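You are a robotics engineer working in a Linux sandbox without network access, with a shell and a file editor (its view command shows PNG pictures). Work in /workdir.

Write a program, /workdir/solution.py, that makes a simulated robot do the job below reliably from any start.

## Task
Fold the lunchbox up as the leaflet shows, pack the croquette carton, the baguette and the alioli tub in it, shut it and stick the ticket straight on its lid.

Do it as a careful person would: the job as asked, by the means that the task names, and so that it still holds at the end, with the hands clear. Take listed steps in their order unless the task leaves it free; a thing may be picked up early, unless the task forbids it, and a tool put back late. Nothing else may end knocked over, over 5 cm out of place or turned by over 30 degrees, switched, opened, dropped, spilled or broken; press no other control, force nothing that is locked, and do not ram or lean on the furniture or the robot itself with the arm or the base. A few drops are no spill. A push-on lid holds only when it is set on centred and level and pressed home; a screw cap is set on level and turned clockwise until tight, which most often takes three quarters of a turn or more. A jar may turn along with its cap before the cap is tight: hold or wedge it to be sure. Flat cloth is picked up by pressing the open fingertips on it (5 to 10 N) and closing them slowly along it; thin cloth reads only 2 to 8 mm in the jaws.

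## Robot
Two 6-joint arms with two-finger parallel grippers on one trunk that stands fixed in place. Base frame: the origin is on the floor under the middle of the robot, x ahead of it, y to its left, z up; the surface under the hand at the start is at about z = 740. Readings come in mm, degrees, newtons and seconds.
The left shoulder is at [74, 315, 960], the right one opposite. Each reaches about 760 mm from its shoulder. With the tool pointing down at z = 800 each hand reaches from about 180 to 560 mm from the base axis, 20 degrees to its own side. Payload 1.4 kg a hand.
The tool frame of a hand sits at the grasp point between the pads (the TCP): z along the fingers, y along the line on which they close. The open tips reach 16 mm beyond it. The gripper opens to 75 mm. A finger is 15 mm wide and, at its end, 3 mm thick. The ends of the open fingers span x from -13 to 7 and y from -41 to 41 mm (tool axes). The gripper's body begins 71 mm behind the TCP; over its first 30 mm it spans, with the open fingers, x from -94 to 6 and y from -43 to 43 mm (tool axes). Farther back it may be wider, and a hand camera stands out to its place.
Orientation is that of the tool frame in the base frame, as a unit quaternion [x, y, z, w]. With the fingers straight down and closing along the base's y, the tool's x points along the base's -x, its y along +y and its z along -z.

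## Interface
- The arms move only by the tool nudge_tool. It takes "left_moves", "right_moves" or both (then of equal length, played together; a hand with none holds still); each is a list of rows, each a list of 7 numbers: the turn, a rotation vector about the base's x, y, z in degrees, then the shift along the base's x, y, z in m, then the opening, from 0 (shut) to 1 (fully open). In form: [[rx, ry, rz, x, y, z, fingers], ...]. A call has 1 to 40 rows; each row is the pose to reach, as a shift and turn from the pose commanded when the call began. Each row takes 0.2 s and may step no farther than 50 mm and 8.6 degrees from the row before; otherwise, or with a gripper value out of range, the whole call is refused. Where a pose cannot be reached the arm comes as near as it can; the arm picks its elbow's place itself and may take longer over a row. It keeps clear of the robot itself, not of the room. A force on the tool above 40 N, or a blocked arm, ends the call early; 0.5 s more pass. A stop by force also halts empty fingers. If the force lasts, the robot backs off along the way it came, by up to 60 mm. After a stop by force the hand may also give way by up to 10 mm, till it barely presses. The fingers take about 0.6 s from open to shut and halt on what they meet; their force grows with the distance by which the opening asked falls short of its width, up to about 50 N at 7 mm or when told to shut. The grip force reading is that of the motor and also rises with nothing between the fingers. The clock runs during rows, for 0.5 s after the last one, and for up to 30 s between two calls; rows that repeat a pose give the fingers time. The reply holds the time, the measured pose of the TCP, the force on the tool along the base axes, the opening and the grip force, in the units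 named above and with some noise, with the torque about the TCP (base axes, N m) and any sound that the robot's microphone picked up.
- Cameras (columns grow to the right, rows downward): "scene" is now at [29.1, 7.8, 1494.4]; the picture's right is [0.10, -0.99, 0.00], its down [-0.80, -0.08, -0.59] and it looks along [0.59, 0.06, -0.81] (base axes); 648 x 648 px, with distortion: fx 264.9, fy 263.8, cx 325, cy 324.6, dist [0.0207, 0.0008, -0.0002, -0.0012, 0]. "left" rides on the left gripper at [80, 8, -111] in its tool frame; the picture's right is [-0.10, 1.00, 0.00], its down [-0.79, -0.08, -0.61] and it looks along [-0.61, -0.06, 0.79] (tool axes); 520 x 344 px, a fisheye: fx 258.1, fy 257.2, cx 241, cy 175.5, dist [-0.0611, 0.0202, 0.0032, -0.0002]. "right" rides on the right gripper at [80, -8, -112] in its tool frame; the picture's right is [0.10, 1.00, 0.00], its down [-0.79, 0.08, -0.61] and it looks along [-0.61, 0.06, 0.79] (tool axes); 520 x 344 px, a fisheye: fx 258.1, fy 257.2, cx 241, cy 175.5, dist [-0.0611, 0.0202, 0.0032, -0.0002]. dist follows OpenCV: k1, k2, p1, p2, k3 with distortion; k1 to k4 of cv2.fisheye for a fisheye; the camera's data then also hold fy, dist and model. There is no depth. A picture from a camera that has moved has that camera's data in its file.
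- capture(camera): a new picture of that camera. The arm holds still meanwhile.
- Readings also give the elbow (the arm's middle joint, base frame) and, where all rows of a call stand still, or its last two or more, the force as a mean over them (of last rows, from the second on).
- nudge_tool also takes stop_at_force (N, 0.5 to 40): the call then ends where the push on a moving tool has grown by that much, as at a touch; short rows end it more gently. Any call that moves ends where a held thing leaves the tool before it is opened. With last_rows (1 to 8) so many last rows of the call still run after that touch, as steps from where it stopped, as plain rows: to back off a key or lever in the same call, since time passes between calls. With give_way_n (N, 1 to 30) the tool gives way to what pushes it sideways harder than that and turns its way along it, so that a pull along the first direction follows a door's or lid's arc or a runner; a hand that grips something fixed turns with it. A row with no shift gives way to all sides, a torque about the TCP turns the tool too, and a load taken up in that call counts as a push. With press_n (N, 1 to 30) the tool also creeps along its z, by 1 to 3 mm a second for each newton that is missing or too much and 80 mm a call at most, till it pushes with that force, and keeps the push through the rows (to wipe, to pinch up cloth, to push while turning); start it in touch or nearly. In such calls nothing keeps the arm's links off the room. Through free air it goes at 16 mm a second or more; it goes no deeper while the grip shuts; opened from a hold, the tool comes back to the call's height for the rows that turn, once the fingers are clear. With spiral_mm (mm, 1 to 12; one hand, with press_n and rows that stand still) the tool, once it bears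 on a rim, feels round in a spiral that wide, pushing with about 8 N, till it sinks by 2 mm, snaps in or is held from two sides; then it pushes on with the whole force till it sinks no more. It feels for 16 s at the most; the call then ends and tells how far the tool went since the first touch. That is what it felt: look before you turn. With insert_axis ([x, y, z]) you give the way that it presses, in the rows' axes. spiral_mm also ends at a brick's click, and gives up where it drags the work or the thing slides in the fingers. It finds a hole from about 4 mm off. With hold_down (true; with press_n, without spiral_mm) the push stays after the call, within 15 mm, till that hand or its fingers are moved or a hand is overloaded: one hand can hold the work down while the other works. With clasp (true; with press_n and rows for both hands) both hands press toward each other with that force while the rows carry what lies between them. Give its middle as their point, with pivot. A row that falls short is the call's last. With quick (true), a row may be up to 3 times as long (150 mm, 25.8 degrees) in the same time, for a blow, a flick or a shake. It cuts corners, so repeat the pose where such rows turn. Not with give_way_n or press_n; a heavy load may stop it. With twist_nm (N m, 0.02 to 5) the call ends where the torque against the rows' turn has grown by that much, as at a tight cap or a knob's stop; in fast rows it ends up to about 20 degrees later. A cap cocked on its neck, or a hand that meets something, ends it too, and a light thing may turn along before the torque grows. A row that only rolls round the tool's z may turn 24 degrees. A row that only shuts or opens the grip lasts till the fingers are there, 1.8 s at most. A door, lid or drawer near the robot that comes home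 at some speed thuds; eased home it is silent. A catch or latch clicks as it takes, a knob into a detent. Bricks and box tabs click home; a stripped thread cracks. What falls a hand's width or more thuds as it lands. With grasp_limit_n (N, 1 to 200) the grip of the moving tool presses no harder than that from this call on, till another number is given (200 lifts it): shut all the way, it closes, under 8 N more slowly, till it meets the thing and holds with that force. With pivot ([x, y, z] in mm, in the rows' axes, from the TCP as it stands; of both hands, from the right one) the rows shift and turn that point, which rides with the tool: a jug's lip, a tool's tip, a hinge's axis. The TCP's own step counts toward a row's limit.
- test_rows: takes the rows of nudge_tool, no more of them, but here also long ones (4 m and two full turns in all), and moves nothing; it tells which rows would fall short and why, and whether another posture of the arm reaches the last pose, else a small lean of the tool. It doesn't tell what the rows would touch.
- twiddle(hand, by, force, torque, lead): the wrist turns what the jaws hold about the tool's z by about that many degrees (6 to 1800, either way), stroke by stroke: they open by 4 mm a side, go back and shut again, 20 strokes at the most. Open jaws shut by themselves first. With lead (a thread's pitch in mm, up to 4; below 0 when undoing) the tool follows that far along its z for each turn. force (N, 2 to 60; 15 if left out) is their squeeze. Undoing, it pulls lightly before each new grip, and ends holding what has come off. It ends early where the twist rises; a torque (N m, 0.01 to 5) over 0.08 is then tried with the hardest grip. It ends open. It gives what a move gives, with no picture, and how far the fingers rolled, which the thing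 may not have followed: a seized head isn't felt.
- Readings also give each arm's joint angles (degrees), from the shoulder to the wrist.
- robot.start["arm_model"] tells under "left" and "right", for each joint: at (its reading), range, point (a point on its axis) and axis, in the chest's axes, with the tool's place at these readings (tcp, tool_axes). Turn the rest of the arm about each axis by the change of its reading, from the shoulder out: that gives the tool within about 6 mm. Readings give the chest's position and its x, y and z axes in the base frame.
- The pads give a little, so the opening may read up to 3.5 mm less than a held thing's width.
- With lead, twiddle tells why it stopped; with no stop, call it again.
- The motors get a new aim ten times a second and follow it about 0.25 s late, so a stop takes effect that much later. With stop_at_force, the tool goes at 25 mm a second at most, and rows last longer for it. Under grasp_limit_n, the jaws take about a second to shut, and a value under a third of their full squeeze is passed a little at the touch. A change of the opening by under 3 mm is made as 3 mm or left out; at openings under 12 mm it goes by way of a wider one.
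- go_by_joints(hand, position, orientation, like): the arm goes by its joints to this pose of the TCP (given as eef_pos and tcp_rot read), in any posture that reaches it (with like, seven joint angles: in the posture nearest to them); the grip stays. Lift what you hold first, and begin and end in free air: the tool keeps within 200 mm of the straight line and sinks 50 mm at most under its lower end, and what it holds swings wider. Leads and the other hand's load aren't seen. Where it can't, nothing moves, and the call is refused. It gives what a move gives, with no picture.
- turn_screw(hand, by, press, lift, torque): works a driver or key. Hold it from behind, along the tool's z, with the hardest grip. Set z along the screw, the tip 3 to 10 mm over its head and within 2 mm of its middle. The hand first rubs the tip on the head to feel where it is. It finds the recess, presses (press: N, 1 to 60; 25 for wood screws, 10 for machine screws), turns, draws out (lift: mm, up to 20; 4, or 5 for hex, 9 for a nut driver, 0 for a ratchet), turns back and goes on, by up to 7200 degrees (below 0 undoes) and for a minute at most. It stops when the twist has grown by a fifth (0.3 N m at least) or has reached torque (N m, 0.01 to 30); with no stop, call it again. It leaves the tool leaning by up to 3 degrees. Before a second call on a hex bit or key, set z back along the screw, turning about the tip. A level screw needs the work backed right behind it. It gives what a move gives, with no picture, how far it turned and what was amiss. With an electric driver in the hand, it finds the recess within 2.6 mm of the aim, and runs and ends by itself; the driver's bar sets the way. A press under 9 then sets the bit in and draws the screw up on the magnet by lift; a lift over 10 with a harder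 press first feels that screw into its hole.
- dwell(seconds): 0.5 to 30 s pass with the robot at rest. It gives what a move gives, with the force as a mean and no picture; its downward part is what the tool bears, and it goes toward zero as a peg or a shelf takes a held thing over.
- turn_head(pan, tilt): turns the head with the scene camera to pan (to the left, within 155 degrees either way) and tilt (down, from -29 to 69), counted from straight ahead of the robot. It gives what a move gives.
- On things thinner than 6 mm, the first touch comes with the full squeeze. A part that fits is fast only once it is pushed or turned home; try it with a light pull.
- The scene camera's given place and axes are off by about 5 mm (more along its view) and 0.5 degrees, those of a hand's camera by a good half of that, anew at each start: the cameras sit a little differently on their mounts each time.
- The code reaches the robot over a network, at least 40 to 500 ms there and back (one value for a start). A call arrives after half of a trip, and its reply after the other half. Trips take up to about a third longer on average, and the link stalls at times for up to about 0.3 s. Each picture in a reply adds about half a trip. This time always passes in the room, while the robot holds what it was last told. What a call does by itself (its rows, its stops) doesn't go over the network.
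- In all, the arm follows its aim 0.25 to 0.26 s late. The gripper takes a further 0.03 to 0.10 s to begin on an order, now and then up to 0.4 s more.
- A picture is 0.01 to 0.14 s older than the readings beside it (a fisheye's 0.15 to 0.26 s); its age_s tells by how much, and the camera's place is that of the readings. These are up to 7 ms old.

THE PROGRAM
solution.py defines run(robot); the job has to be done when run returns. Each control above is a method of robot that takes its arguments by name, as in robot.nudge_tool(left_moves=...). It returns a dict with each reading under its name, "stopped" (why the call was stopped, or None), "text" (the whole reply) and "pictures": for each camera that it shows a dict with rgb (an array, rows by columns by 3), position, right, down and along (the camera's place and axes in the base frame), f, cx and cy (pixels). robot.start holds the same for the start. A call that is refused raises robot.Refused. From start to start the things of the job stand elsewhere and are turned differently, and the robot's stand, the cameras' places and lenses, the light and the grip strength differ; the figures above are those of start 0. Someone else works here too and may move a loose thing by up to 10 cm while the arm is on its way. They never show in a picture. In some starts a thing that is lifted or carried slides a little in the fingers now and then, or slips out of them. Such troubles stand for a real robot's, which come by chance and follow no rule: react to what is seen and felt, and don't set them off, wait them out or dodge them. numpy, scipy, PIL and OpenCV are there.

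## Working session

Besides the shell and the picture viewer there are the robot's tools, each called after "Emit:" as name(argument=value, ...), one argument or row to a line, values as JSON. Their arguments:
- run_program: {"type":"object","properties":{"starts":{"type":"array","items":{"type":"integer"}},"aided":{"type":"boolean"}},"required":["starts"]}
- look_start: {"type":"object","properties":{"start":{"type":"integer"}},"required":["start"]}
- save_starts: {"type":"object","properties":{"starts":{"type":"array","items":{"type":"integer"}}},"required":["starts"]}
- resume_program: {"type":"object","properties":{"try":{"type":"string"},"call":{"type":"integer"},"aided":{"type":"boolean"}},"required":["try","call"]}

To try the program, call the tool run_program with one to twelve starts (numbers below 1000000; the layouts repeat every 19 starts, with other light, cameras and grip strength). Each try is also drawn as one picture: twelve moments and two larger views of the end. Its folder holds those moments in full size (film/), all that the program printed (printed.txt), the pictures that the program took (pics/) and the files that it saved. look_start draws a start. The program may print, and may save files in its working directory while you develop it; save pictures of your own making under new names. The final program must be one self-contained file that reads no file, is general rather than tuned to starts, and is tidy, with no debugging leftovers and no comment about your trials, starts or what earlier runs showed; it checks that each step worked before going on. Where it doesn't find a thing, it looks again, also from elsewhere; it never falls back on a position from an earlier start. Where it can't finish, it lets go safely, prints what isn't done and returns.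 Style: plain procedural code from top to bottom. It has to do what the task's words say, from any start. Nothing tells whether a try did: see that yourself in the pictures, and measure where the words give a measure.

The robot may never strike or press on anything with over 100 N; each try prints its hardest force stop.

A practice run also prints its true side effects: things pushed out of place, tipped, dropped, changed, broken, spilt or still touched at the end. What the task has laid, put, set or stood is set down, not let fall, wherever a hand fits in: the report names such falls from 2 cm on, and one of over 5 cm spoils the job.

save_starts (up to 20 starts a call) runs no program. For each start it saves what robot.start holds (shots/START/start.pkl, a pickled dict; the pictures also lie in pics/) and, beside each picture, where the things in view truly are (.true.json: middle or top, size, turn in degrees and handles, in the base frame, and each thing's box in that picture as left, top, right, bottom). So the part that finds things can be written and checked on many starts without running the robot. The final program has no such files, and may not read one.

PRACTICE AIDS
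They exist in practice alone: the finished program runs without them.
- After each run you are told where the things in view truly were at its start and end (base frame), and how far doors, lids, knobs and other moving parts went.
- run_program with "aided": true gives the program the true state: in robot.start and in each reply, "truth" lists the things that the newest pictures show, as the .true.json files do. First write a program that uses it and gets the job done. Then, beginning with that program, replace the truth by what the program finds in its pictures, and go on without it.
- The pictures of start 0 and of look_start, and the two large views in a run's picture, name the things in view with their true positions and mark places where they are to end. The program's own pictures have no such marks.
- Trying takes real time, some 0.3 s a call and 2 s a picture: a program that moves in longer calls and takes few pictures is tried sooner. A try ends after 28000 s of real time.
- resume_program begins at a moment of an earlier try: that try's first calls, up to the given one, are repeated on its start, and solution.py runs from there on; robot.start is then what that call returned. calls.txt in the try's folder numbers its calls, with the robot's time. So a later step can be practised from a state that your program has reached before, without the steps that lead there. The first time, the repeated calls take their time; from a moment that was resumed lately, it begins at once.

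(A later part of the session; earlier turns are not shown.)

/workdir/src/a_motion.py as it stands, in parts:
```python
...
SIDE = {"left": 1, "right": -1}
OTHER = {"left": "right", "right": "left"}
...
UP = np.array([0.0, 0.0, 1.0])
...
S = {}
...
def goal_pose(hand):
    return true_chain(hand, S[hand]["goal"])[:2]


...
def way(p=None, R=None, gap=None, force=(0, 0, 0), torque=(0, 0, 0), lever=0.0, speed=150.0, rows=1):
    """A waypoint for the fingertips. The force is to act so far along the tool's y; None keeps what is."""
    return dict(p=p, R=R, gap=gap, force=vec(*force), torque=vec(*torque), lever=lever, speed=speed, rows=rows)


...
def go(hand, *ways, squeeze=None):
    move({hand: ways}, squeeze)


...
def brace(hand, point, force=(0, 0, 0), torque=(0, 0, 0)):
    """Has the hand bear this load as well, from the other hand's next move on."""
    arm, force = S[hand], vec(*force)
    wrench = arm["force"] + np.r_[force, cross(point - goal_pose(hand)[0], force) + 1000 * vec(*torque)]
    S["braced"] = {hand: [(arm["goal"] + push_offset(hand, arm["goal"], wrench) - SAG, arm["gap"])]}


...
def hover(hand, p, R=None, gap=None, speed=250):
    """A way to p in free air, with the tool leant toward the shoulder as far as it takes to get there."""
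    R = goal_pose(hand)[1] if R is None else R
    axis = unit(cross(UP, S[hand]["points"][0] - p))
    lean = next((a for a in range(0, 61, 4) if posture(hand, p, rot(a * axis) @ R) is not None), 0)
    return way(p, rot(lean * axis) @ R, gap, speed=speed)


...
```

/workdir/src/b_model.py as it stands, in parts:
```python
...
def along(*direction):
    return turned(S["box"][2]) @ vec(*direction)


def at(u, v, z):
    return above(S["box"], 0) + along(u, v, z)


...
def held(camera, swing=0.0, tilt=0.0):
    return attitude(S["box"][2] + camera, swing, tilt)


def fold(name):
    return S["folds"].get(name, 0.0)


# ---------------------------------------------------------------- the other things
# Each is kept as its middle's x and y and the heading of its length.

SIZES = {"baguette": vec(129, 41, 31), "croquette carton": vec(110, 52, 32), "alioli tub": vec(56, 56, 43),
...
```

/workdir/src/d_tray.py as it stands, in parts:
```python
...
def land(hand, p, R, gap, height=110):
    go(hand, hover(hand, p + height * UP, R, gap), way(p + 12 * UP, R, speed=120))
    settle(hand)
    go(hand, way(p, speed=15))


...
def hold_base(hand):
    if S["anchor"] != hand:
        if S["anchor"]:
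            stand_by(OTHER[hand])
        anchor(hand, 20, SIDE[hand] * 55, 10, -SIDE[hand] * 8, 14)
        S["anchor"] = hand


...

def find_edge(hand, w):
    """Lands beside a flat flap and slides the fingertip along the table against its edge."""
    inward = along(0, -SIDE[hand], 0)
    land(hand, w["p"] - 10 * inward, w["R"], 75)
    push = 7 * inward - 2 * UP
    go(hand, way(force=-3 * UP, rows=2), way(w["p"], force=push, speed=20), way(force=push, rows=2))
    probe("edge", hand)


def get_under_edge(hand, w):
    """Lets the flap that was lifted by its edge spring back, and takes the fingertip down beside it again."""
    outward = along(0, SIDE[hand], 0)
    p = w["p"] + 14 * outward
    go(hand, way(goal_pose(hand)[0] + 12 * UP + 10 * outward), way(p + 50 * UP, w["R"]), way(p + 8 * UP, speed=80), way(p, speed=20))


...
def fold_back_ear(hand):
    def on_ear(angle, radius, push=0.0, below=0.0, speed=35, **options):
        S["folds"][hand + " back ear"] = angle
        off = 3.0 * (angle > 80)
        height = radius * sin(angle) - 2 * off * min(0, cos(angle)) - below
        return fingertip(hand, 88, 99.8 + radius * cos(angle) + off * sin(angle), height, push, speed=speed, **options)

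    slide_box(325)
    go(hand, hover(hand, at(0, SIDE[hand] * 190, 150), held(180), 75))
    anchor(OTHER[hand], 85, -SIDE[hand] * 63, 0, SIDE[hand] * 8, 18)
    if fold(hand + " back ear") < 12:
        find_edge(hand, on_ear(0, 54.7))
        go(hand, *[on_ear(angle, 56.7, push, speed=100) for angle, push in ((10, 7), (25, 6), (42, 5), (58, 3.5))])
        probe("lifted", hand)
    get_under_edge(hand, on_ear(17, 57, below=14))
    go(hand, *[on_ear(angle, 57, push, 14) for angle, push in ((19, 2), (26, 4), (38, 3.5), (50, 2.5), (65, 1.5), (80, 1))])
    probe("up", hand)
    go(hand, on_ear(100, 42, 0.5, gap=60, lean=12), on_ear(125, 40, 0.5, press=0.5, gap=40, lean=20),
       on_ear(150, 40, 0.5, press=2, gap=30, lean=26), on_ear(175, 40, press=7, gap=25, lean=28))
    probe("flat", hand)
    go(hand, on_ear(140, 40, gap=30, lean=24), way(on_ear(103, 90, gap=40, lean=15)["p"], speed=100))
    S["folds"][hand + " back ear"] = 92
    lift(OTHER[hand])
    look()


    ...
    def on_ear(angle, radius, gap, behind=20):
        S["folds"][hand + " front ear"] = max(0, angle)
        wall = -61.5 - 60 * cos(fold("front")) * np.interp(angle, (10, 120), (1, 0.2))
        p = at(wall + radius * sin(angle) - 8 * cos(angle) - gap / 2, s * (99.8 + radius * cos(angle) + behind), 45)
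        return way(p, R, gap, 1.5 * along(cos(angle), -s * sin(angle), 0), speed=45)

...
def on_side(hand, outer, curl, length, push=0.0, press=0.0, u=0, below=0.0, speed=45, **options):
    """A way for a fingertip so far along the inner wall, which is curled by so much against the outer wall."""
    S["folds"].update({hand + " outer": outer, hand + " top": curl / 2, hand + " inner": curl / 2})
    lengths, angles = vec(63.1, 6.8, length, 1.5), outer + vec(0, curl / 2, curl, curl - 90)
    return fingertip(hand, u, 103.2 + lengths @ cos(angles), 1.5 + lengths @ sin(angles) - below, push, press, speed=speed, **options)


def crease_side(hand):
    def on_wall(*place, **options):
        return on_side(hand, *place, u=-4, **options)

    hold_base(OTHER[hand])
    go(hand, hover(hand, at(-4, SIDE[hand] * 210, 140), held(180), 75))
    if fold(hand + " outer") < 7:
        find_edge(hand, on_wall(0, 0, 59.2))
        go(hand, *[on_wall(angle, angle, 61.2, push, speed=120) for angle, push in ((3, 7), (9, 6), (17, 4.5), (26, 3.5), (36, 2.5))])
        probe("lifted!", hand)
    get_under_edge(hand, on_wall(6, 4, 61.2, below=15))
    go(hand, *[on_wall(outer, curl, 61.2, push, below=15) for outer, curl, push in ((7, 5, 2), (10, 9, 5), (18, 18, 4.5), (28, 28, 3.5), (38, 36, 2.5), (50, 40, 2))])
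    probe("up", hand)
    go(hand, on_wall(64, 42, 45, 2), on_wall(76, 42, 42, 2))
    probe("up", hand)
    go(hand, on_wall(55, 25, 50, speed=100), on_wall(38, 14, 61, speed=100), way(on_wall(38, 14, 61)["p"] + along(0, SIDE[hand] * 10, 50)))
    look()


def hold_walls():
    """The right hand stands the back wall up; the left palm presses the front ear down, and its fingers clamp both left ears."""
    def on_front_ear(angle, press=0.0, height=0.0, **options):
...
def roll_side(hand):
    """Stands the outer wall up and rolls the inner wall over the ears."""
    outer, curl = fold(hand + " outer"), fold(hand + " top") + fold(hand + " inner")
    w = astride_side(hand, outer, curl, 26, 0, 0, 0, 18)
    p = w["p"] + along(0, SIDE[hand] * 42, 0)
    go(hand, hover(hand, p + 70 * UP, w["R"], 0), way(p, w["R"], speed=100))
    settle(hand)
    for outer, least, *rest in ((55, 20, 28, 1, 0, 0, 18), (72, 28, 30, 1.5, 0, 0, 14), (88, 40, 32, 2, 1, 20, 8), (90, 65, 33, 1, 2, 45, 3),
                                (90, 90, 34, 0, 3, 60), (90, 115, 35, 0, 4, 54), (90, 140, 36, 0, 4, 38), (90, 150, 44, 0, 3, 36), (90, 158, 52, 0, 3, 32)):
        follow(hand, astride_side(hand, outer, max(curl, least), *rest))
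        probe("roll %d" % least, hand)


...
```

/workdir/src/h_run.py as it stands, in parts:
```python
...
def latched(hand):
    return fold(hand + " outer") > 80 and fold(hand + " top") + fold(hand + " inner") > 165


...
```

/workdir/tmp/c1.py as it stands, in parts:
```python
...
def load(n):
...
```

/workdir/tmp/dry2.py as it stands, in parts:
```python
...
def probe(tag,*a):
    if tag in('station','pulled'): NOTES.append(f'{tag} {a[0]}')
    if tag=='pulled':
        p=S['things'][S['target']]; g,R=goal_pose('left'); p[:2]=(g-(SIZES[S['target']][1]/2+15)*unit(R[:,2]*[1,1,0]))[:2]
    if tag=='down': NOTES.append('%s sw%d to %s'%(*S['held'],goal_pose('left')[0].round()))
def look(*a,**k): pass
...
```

Emit:
resume_program(
  try="074_start5",
  call=202,
  aided=true,
)

```text
start 5: the program ran to its end; ended at 307 s after 57 calls; force stops 0; side effects: menu box is still touched; picture: runs/077_start5/film.png
truly, at the start (base frame, mm): lunchbox middle [352.0, 15.0, 741.0], turned -94.0 degrees; croquette carton middle [649.0, 225.0, 756.0], turned -86.0 degrees; lunchbox inside top [356.0, 14.0, 743.0], turned -94.0 degrees; baguette middle [661.0, 354.0, 755.0], turned 151.0 degrees; alioli tub middle [465.0, 390.0, 762.0], turned 42.0 degrees; ticket middle [598.0, -298.0, 815.0], turned -98.0 degrees; lunchbox left inner wall middle [365.0, 218.0, 741.0], turned to 0.0 degrees (shut 90.0, open 0.0); lunchbox right front ear middle [252.0, -107.0, 741.0], turned to -0.0 degrees (shut 90.0, open 0.0); lunchbox left wall top middle [363.0, 184.0, 741.0], turned to 0.0 degrees (shut 90.0, open 0.0); lunchbox left outer wall middle [361.0, 149.0, 741.0], turned to 0.0 degrees (shut 90.0, open 0.0); lunchbox front wall middle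 [260.0, 21.0, 741.0], turned to 0.0 degrees (shut 90.0, open 0.0); lunchbox right outer wall middle [343.0, -120.0, 741.0], turned to 0.0 degrees (shut 90.0, open 0.0); lunchbox right wall top middle [341.0, -155.0, 741.0], turned to 0.0 degrees (shut 90.0, open 0.0); lunchbox left back ear middle [452.0, 136.0, 741.0], turned to 0.0 degrees (shut 90.0, open 0.0); lunchbox left front ear middle [269.0, 148.0, 741.0], turned to -0.0 degrees (shut 90.0, open 0.0); lunchbox right inner wall middle [339.0, -189.0, 741.0], turned to 0.0 degrees (shut 90.0, open 0.0)
truly, at the end (base frame, mm): lunchbox middle [371.0, -5.0, 741.0], turned -90.0 degrees; croquette carton middle [649.0, 225.0, 756.0], turned -86.0 degrees; lunchbox inside top [375.0, -5.0, 743.0], turned -90.0 degrees; baguette middle [661.0, 354.0, 755.0], turned 151.0 degrees; alioli tub middle [465.0, 390.0, 762.0], turned 42.0 degrees; ticket middle [598.0, -298.0, 815.0], turned -98.0 degrees; lunchbox left wall top middle [371.0, 164.0, 742.0], turned to -0.1 degrees (shut 90.0, open 0.0); lunchbox left inner wall middle [371.0, 199.0, 742.0], turned to 0.1 degrees (shut 90.0, open 0.0); lunchbox right back ear middle [441.0, -105.0, 781.0], turned to 90.3 degrees (shut 90.0, open 0.0); lunchbox left outer wall middle [371.0, 130.0, 742.0], turned to 0.1 degrees (shut 90.0, open 0.0); lunchbox right front ear middle [325.0, -107.0, 779.0], turned to 85.9 degrees (shut 90.0, open 0.0); lunchbox right outer wall middle [370.0, -140.0, 742.0], turned to 0.0 degrees (shut 90.0, open 0.0); lunchbox back wall middle [458.0, -6.0, 760.0], turned to 34.8 degrees (shut 90.0, open 0.0); lunchbox left front ear middle [325.0, 96.0, 779.0], turned to 86.1 degrees (shut 90.0, open 0.0); lunchbox front wall middle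 [299.0, -5.0, 771.0], turned to 70.9 degrees (shut 90.0, open 0.0); lunchbox left back ear middle [441.0, 95.0, 781.0], turned to 89.2 degrees (shut 90.0, open 0.0)
truly, parts that move: lunchbox left inner wall turns from 90 (shut) to 0 (open) degrees: 0 at the start, 0 to 8.7 on the way, 0.1 at the end; lunchbox right front ear turns from 90 (shut) to 0 (open) degrees: -0 at the start, -6 to 172 on the way, 85.9 at the end; lunchbox left wall top turns from 90 (shut) to 0 (open) degrees: 0 at the start, -0.1 to 9.1 on the way, -0.1 at the end; lunchbox left outer wall turns from 90 (shut) to 0 (open) degrees: 0 at the start, 0 to 5.8 on the way, 0.1 at the end; lunchbox front wall turns from 90 (shut) to 0 (open) degrees: 0 at the start, 0 to 138.4 on the way, 70.9 at the end; lunchbox right outer wall turns from 90 (shut) to 0 (open) degrees: 0 at the start, 0 to 0.1 on the way, 0 at the end; lunchbox right wall top turns from 90 (shut) to 0 (open) degrees: 0 at the start, 0 to 0 on the way, 0 at the end; lunchbox left back ear turns from 90 (shut) to 0 (open) degrees: 0 at the start, 0 to 172 on the way, 89.2 at the end
END x 10
```

```bash
cd /workdir; cat runs/077_start5/log.txt | sed -E 's/#[0-9]+ t[0-9]+//; s/g 7[0-9.]+//; s/  +/ /g; s/(back|front|.FE)=[0-9]+//g' | cut -c1-200; python3 - <<'E'
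import pickle,cv2,numpy as np
D=pickle.load(open('/workdir/runs/077_start5/data.pkl','rb'))
im=[cv2.imdecode(v['pic']['rgb'],1)[:,:,::-1] for v in D['views'][3:6]]
a=cv2.resize(im[0][270:430,230:450],None,fx=4.3,fy=4.3,interpolation=cv2.INTER_CUBIC)
b=np.vstack([im[1][::-1,::-1],im[2][::-1,::-1]])
cv2.imwrite('/workdir/tmp/a.png',np.hstack([a[:688],b]))
E
```

```text
===== 10 x 
L 59.2 speed 12 H 7 N 2
 table l [ -5 206 4] e [-0.5 0.5 0.1] r0 F [-2 0 5] | [0. 0. 0.]    
 [370.0, 4.0, 741.0] t0 left inner wall[371.0, 208.0, 742.0] tNone left outer wall[371.0, 139.0, 742.0] tNone
 edge l [ -4 193 5] e [-0.3 -2.3 1.6] r1 F [0 7 3] | [ 0. -0.2 0. ]    
 [370.0, 3.0, 741.0] t0 left inner wall[371.0, 207.0, 742.0] tNone left outer wall[371.0, 138.0, 742.0] tNone
 up l [ -4 189 33] e [ 0. -2.3 -0.5] r1 F [-1 5 -2] | [ 0. -0.4 -0. ]    LI=7 LO=5 LT=7 
 look e0 #221 [374.6 -0.5 -0.3] moved [ 0. -0.4 -0. ]     0.2s
L 59.2 speed 45 H 10 N 6
 table l [ -5 206 4] e [-1. 0.6 0. ] r0 F [0 0 9] | [0. 0. 0.]    
 [370.0, 3.0, 741.0] t0 left inner wall[371.0, 207.0, 742.0] tNone left outer wall[371.0, 138.0, 742.0] tNone
 edge l [ -5 192 4] e [-0.9 -2.7 0.6] r1 F [-2 9 8] | [ 0. -0.2 0.1]    
 [370.0, 3.0, 741.0] t0 left inner wall[371.0, 207.0, 742.0] tNone left outer wall[371.0, 138.0, 742.0] tNone
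 up l [ -4 180 36] e [ -0.4 -11.2 2.3] r2 F [-1 6 0] | [ 0.8 -8.2 0.3]    LI=9 LO=4 LT=9 
 look e1 #241 [375.4 -8.7 -0.1] moved [ 0.8 -8.2 0.3]     0.2s
L 61.2 speed 120 H 7 N 2
 table l [ -5 205 4] e [-0.6 0.3 0.4] r0 F [-2 0 5] | [0. 0. 0.]    
 [371.0, -5.0, 741.0] t0 left inner wall[371.0, 199.0, 742.0] tNone left outer wall[371.0, 130.0, 742.0] tNone
 edge l [ -5 193 6] e [-0.5 -2.2 1.6] r1 F [-1 8 2] | [ 0. -0.2 0. ]    
 [371.0, -5.0, 741.0] t0 left inner wall[371.0, 199.0, 742.0] tNone left outer wall[371.0, 130.0, 742.0] tNone
 up l [ -4 189 35] e [ 0.3 -4.3 0.4] r1 F [-1 5 0] | [ 0. -0.4 -0.1]    LI=7 LO=6 LT=7 
 look e2 #259 [375.4 -9.1 -0.2] moved [ 0. -0.4 -0.1]     0.2s
```

View /workdir/tmp/a.png

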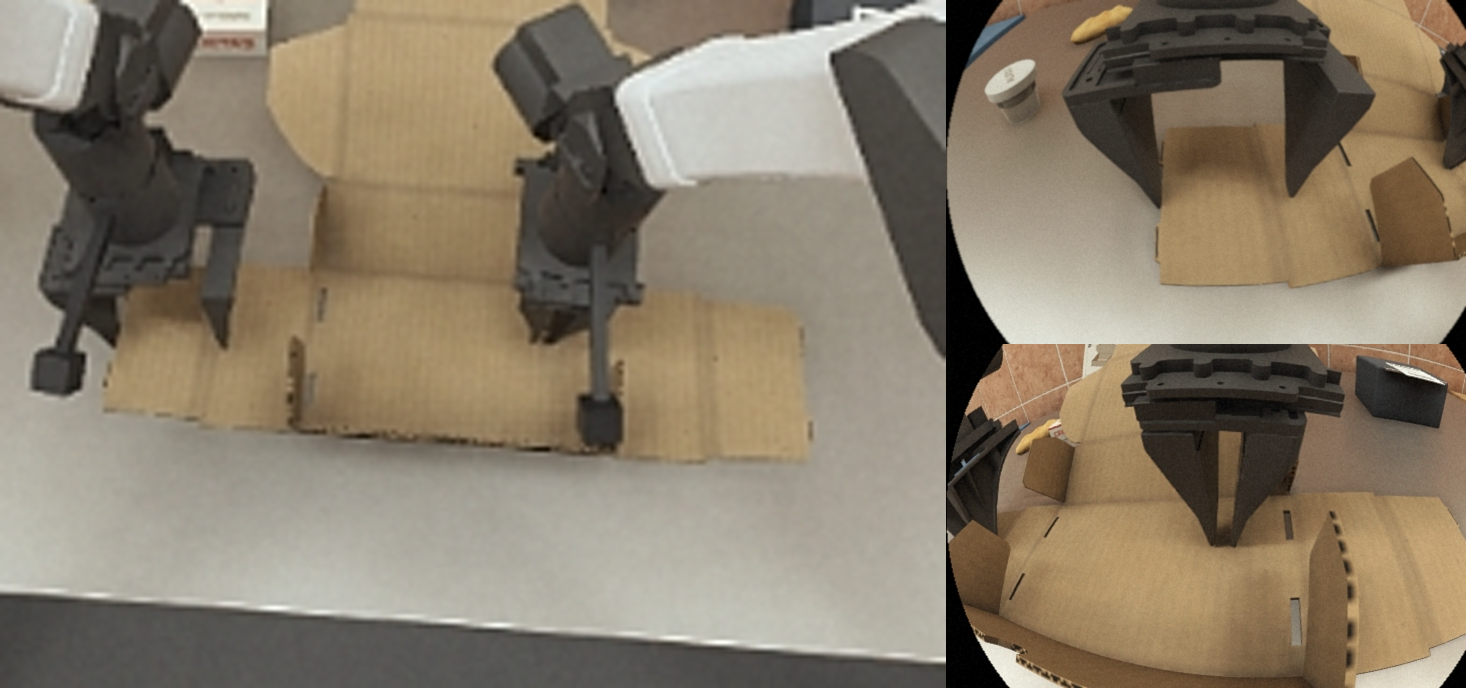

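```bash
cd /workdir && python3 - <<'E'
import sys; sys.path.insert(0,'tmp'); from ed import *
sub('crease_side','''
def crease_side(hand):
    def on_wall(*place, **options):
        return on_side(hand, *place, u=-4, **options)

    hold_base(OTHER[hand])
    go(hand, hover(hand, at(-4, SIDE[hand] * 210, 140), held(180), 75))
    if fold(hand + " outer") + curl_of(hand) < 14:
        find_edge(hand, on_wall(0, 0, 59.2), 9)
        go(hand, *[on_wall(2, curl, 60, push, speed=70) for curl, push in ((10, 9), (22, 9.5), (34, 9.5), (46, 9.5), (56, 8.5))])
        probe("lifted", hand)
        brace(OTHER[hand], at(0, 0, 0))
    get_under_edge(hand, on_wall(0, 17, 61.2, below=15))
    go(hand, *[on_wall(outer, curl, 61.2, push, below=15, lean=lean) for outer, curl, push, lean in (
        (0, 20, 2, 6), (1, 30, 3.5, 8), (5, 42, 3.5, 12), (12, 48, 3.5, 16), (22, 50, 3, 16), (35, 50, 3, 12), (50, 46, 2.5, 6))])
    probe("up", hand)
    go(hand, on_wall(64, 44, 45, 2), on_wall(76, 44, 42, 2))
    probe("up", hand)
    go(hand, on_wall(55, 30, 50, speed=100), on_wall(38, 20, 61, speed=100), way(on_wall(38, 20, 61)["p"] + along(0, SIDE[hand] * 10, 50)))
    look()
''')
sub('find_edge','''
def find_edge(hand, w, force):
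    """Lands beside a flat flap and slides the fingertip along the table against its edge."""
    inward = along(0, -SIDE[hand], 0)
    land(hand, w["p"] - 10 * inward, w["R"], 75)
    push = force * inward - 2 * UP
    brace(OTHER[hand], goal_pose(OTHER[hand])[0], -0.3 * force * inward - (24 + S[OTHER[hand]]["force"][2]) * UP)
    go(hand, way(force=-3 * UP, rows=2), way(w["p"], force=push, speed=20), way(force=push, rows=2))
    probe("edge", hand)
''')
rep('find_edge(hand, on_ear(0, 54.7))','find_edge(hand, on_ear(0, 54.7), 7)')
rep('((10, 7), (25, 6), (42, 5), (58, 3.5))','((10, 7), (25, 7), (40, 6.5), (52, 5.5))')
rep('''def fold(name):
    return S["folds"].get(name, 0.0)
''','''def fold(name):
    return S["folds"].get(name, 0.0)


def curl_of(hand):
    return fold(hand + " top") + fold(hand + " inner")
''')
rep('fold(hand + " outer"), fold(hand + " top") + fold(hand + " inner")','fold(hand + " outer"), curl_of(hand)')
rep('fold(hand + " top") + fold(hand + " inner") > 165','curl_of(hand) > 165')
E
python3 tmp/lg.py '074_start16' 3 14 | cut -c1-200;  python3 tmp/lg.py '074_start16' 7 9;  python3 tmp/lg.py '074_start16' 14,15,16 12 'gripped|down|in box|lifted'| cut -c1-150; python3 tmp/lg.py '074_start16' 17 22; cat src/f_lid.py
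```

```text
## 074_start16
===== 3 make room #2
things e0 #6 None bag[433,209,-6] err[0,0,0] z15 t0 cro[398,326,-55] err[0,0,0] z16 t0 ali[547,374,117] err[0,0,0] z22 t0 tic[376,-449,5] err[0,0,0] z75 t0
station #6 [4,0,0] [np.float64(5.905783771807933), np.float64(0.7968966071471186)] |
things e1 #10 None bag[433,209,-6] err[0,0,0] z15 t0 cro[398,326,-55] err[0,0,0] z16 t0 ali[547,374,117] err[0,0,0] z22 t0 tic[376,-449,5] err[0,0,0] z75 t0
spot baguette e2 #15 None bag[433,209,-6] err[0,0,0] z15 t0
gripped #31 l [229,188,10]e[0,0,0] r0F[-1,0,0] g 36.7 |
lifted #32 l [226,188,65]e[2,-2,0] r1F[0,1,-2] g 36.5 |
above #33 l [324,424,65]e[1,0,0] r1F[-4,0,0] g 36.5 |
down #36 l [322,424,10]e[-1,0,-1] r0F[0,-1,0] g 36.5 |
left #38 l [315,426,134]e[7,-2,4] r2F[1,0,0] g 42.5 |
things e3 #43 None bag[468,459,0] err[0,0,0] z15 t0 cro[398,326,-55] err[0,0,0] z16 t0 ali[547,374,117] err[0,0,0] z22 t0 tic[376,-449,5] err[0,0,0] z75 t0
## 074_start16
===== 7 crease the front wall #141
pinched #148 l [-92,83,-2]e[-2,-1,-4] r1F[-2,2,21] g 70.6 |
tipped #150 l [-80,82,9]e[8,-1,-9] r2F[-1,1,18] g 51.2 | [1,0,0] back36
look e13 #157 [405,-2,0] moved [2,0,0]
pinched #165 l [-93,82,-2]e[-4,-2,-4] r1F[-2,2,21] g 68.2 |
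tipped #167 l [-80,81,8]e[9,-2,-9] r2F[-3,2,17] g 42.4 | [0,-1,0]
look e14 #174 [407,-3,-1] moved [2,0,-1]
pinched #182 l [-94,82,-2]e[-4,-2,-4] r1F[-3,1,21] g 67.3 |
tipped #184 l [-86,82,12]e[2,0,-5] r1F[-4,2,20] g 66.0 | [-1,0,0] front27
## 074_start16
gripped #585 l [111,457,3]e[-2,1,-6] r2F[2,1,0] g 37.4 | LI86 LT93 RI96 RT83
lifted #586 l [104,457,55]e[-4,0,-10] r2F[0,-1,-2] g 37.4 |
down #601 l [31,-18,12]e[-1,0,-2] r2F[1,-1,-1] g 37.4 |
gripped #632 l [27,330,16]e[-3,1,-6] r2F[-1,0,0] g 51.7 | RI.
lifted #633 l [24,334,65]e[-3,0,-12] r2F[0,0,-2] g 51.6 |
in box bag[29,-19] y4 z18 t0
down #649 l [-20,-29,21]e[-3,1,-5] r2F[0,0,-2] g 51.6 | [1,1,1] RI96
gripped #680 l [179,363,23]e[-4,-1,-8] r2F[3,0,2] g 54.0 | [-3,1,1] RI.
lifted #681 l [175,363,75]e[-3,-1,-11] r2F[1,-1,-2] g 54.0 | [-3,1,1]
in box bag[32,-20] y4 z18 t0 cro[-20,-29] y1 z19 t0
down #697 l [-15,57,30]e[-4,2,-5] r2F[-1,1,0] g 54.0 | lid-3 RI96
## 074_start16
===== 17 fold the lid's flaps #700
look e54 #706 [400,-5,7] LI86 LT93 RI96 RT83
in box bag[32,-20] y4 z18 t0 cro[-20,-29] y1 z19 t0 ali[-15,53] y-72 z25 t0
gripped #717 l [61,80,100]e[-3,1,-10] r2F[0,0,0] g 2.2 | RI.
wing 0 #726 r [65,-123,130]e[-1,-1,-2] r2F[4,-2,0] g 0.0 | [-2,0,0] RI96 RW9
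wing 25 #728 r [52,-120,130]e[-1,1,-2] r3F[4,-1,-1] g 0.0 | [-5,1,-2] LW4 RW16
wing 50 #730 r [51,-117,131]e[0,-3,-1] r3F[3,-4,-1] g 17.6 | [-7,0,-3] RW27
wing 75 #733 r [62,-105,134]e[7,-3,2] r5F[0,-5,-2] g 43.9 | [-11,1,-4] RW32
wing 100 #735 r [66,-98,135]e[12,-10,3] r5F[6,-10,0] g 46.5 | [-12,2,-5] RW35
wing 125 #737 r [69,-88,135]e[16,-14,3] r5F[5,-12,2] g 38.1 | [-12,3,-4] RW43
wing 154 #739 r [70,-78,136]e[13,-18,4] r5F[4,-10,1] g 18.6 | [-13,3,-4] RW19
opened #741 r [58,-86,138]e[20,-6,6] r7F[8,-4,0] g 74.4 | [-37,2,-12] LW10 lid-2
look e55 #746 [375,-10,3] moved [-25,-5,-4] LW3
in box bag[30,-19] y2 z19 t0 cro[-21,-27] y1 z19 t0 ali[-16,54] y-72 z25 t0
gripped #752 r [71,11,203]e[0,1,2] r1F[3,2,4] g 2.1 | [1,0,0] tuck4 RI.
rolled #753 r [50,11,187]e[-5,1,-1] r1F[2,-1,1] g 2.1 | [3,1,0] tuck82
push 70 #756 r [24,11,176]e[-6,1,-8] r3F[1,-1,6] g 30.6 | [6,1,1] lid.
push 95 #758 r [23,7,152]e[-4,-3,-14] r4F[1,2,6] g 30.6 | [5,0,1] lid-2 tuck115 LW.
push 115 #760 r [23,1,130]e[-7,-9,-23] r6F[-4,1,4] g 30.3 | [3,0,1] tuck138
push 135 #762 r [34,1,122]e[-5,-9,-19] r5F[-4,-1,3] g 30.2 | [3,-1,2] tuck152
push 150 #763 r [42,1,118]e[-6,-9,-16] r5F[-5,-1,3] g 30.0 | [-3,-1,2] tuck166
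handle #764 r [38,16,183]e[-12,6,-6] r2F[-3,0,8] g 2.2 | [15,5,4] tuck85


# ---------------------------------------------------------------- the lid

def lid_lean():
    """How far the lid leans forward from upright."""
    return fold("back") + fold("lid") - 90


def beside_lid(hand, out, forward, gap, **options):
    """A way for a hand that comes from the side, with its front fingertip so far ahead of the lid."""
    height, swing = {"left": (110, 74), "right": (132, 56)}[hand]
    u = 62 - (height - 64.5) * sin(lid_lean()) - forward + gap / 2
    return way(at(u, SIDE[hand] * out, height), held(180 - 90 * SIDE[hand], swing), gap, **options)


def come_beside_lid(hand, w):
    if norm(goal_pose(hand)[0] - w["p"]) > 75:
        go(hand, *travel(hand, w["p"] + 40 * UP, held(180 - 90 * SIDE[hand], 35), w["gap"]), squeeze=200)
    go(hand, w)


def clamp_lid():
    come_beside_lid("left", beside_lid("left", 175, 20, 40))
    look()
    go("left", beside_lid("left", 165, 20, 40))
    settle("left")
    go("left", beside_lid("left", 79, 20, 40, speed=70))
    settle("left")
    grip_card("left")


def leave_lid(hand):
    relax(hand)
    out = abs(in_box(tip_pose(hand)[0])[1])
    go(hand, beside_lid(hand, out, 18, 30, rows=2), beside_lid(hand, out, 64, 75, rows=4))
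    probe("opened", hand)
    go(hand, beside_lid(hand, 110, 64, 75, speed=60), beside_lid(hand, 175, 50, 75, speed=100))


def fold_wing(hand, top=154):
    def on_wing(angle, radius, gap, push):
        S["folds"][hand + " wing"] = angle
        return beside_lid(hand, 91.7 + radius * cos(angle) + 2 * sin(angle), radius * sin(angle) - 2 * cos(angle), gap,
                          force=-push * along(cos(angle), SIDE[hand] * sin(angle), 0), lever=-SIDE[hand] * gap / 2, speed=45)

    come_beside_lid(hand, beside_lid(hand, 175, -22, 0))
    go(hand, beside_lid(hand, 122, -22, 0, speed=80))
    settle(hand)
    for place in ((0, 30, 0, 0.5), (25, 31, 0, 2), (50, 32, 18, 2.5), (75, 33, 44, 2.5), (100, 34, 46, 2.5), (125, 35, 38, 2.5), (top, 36, 36 * sin(top) + 3.5, 1.2)):
        follow(hand, on_wing(*place), braced=True, limit=2.5)
        probe("wing %d" % place[0], hand)
    brace(OTHER[hand], at(0, 0, 0))
    S["folds"][hand + " wing"] = 82
    leave_lid(hand)
    look()


def on_tuck(knee, angle, radius, gap=0.0, lean=None, push=0.0, press=0.0, moment=0.0, rows=1):
    """A way for the right hand's upper fingertip on the outside of the tuck flap, whose crease is at u = knee."""
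    S["folds"]["tuck"] = angle
    lean = angle if lean is None else lean
    p = at(knee - radius * sin(angle) - gap / 2 * cos(lean), 10, 184.5 + radius * cos(angle) - gap / 2 * sin(lean))
    force = along(-push * cos(angle), 0, -push * sin(angle) - press)
    return way(p, held(270, 42, -lean), gap, force, along(0, -moment, 0), -gap / 2, 60, rows)


def crease_tuck():
    """Folds the tuck flap while the left hand holds the lid, and ends with the flap in the right hand."""
    p, R = tip_pose("left")
    p, normal = in_box(p), R[:, 1] @ turned(S["box"][2])
    knee = p[0] - normal[1:] @ (vec(10, 184.5) - p[1:]) / normal[0]
    w = on_tuck(knee, 0, 17)
    go("right", way(at(45, -190, 215), held(270, 45), 45), way(w["p"] + along(0, -100, 20), w["R"]), way(w["p"], speed=80))
    settle("right")
    grip_card("right")
    brace("left", w["p"], torque=along(0, 0.15, 0))
    go("right", *[on_tuck(knee, angle, 17, moment=0.27) for angle in (15, 40, 62, 80)])
    probe("rolled", "right")
    brace("left", w["p"])
    go("right", on_tuck(knee, 45, 20, 0, 50), on_tuck(knee, 40, 30, 30, 60), on_tuck(knee, 45, 41, 30, 70))
    for angle, push in ((70, 3.5), (95, 6), (115, 6), (135, 6), (150, 6)):
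        follow("right", on_tuck(knee, angle, 41, 30, 76, push), limit=2.5, braced=True)
        probe("push %d" % angle, "right")
    brace("left", w["p"])
    go("right", on_tuck(knee, 125, 41, 30, 76, 2), on_tuck(knee, 95, 41, 36, 76), on_tuck(knee, 85, 24, 40, 77),
       on_tuck(knee, 79, 22, rows=4), on_tuck(knee, 79, 22, press=9, rows=2))
    probe("handle", "right")


def crease_lid_flaps():
    clamp_lid()
    fold_wing("right")
    crease_tuck()
    leave_lid("left")
    fold_wing("left")
    relax("right")
    p = tip_pose("right")[0] - 8 * UP
    go("right", way(p, held(270, 42, -72), 41, rows=4), way(p + along(-55, -30, 0), held(270, 42, -66), speed=80))
    S["folds"]["tuck"] = 85
    look()


def on_knee(lean, press, clear=0.0, speed=50, rows=1):
    """A way for the back of the right hand's lower finger on the crease between lid and tuck flap."""
    S["folds"]["lid"] = lean
    p = at(80 - 121 * sin(lean), 0, 63.5 + 120 * cos(lean) + clear + np.interp(lean, (73, 90), (0, 5)))
    return way(p, held(270, 42, -52), 0, along(-0.44 * press * max(0, 1 - lean / 25), 0, -press), speed=speed, rows=rows)


def crease_lid():
    start = lid_lean()
    w = on_knee(start, 0, 25, 120)
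    go("right", *travel("right", above(at(-30, -40, 0), 245), w["R"], 0, 100), w, on_knee(start, 0, 8))
    settle("right")
    go("right", on_knee(start, 0, speed=20), on_knee(start, 5, rows=2))
    for lean, press in ((12, 5), (25, 4.5), (40, 4), (60, 3), (81, 3.5)):
        if lean > start:
            follow("right", on_knee(lean, press), limit=2, stride=20)
            probe("lid %d" % lean, "right")
    go("right", on_knee(60, 0.5), on_knee(45, 0, 20))
    look()


def astride_knee(lean, tuck, radius=42.0, gap=None, tilt=None):
    """A way for the right hand with one fingertip on the tuck flap and the other on the lid."""
    S["folds"].update(lid=lean, tuck=tuck)
    knee = vec(62 - 120 * sin(lean), -5, 64.5 + 120 * cos(lean))
    on_lid, on_flap = (vec(cos(angle), 0, sin(angle)) for angle in (lean, lean + tuck))
    tip = knee + radius * vec(-sin(lean + tuck), 0, cos(lean + tuck)) + 1.5 * on_flap
    tilt = max(0, lean + tuck / 2 - 90) if tilt is None else tilt
    gap = gap or (1.5 + (knee - tip) @ on_lid) / cos(lean - tilt)
    force = -max(0, lean - 45) / 10 * on_lid - max(0, tuck - 88) / 12 * on_flap
    return way(at(*tip + gap / 2 * vec(cos(tilt), 0, sin(tilt))), held(270, 18, -tilt), gap, along(*force), speed=50)


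def on_lid(lean, press, rows=1):
    """A way for the right hand's back fingertip on the outside of the lid."""
    S["folds"].update(lid=lean, tuck=90)
    p = at(62 - 95 * sin(lean) + 2 * cos(lean) - 33 * cos(20), -5, 64.5 + 95 * cos(lean) + 2 * sin(lean) - 33 * sin(20))
    return way(p, held(270, 15, -20), 66, -press * UP, lever=-33, speed=45, rows=rows)


def shut_lid():
    start = lid_lean()
    w = astride_knee(start, 80, gap=70, tilt=start - 32)
    go("right", *travel("right", w["p"] + along(-15, 0, 50), w["R"], 70, 120), way(w["p"] + along(-8, 0, 25)))
    settle("right")
    go("right", w)
    probe("astride", "right")
    for place in ((start + 2, 100), (max(start + 3, 54), 112), (59, 113), (64, 112, 38), (70, 106, 31)):
        follow("right", astride_knee(*place), limit=2)
        probe("lid %d" % place[0], "right")
    for lean in (73, 81, 89):
        follow("right", on_lid(lean, 3), limit=3)
        probe("lid %d" % lean, "right")
    go("right", on_lid(90, 8), on_lid(90, 8, 3), on_lid(90, 15), on_lid(90, 15, 3))
    probe("pressed", "right")
    go("right", way(rows=3), way(goal_pose("right")[0] + 25 * UP, speed=40), way(at(0, -60, 230), held(250, 35)))
    look()
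```

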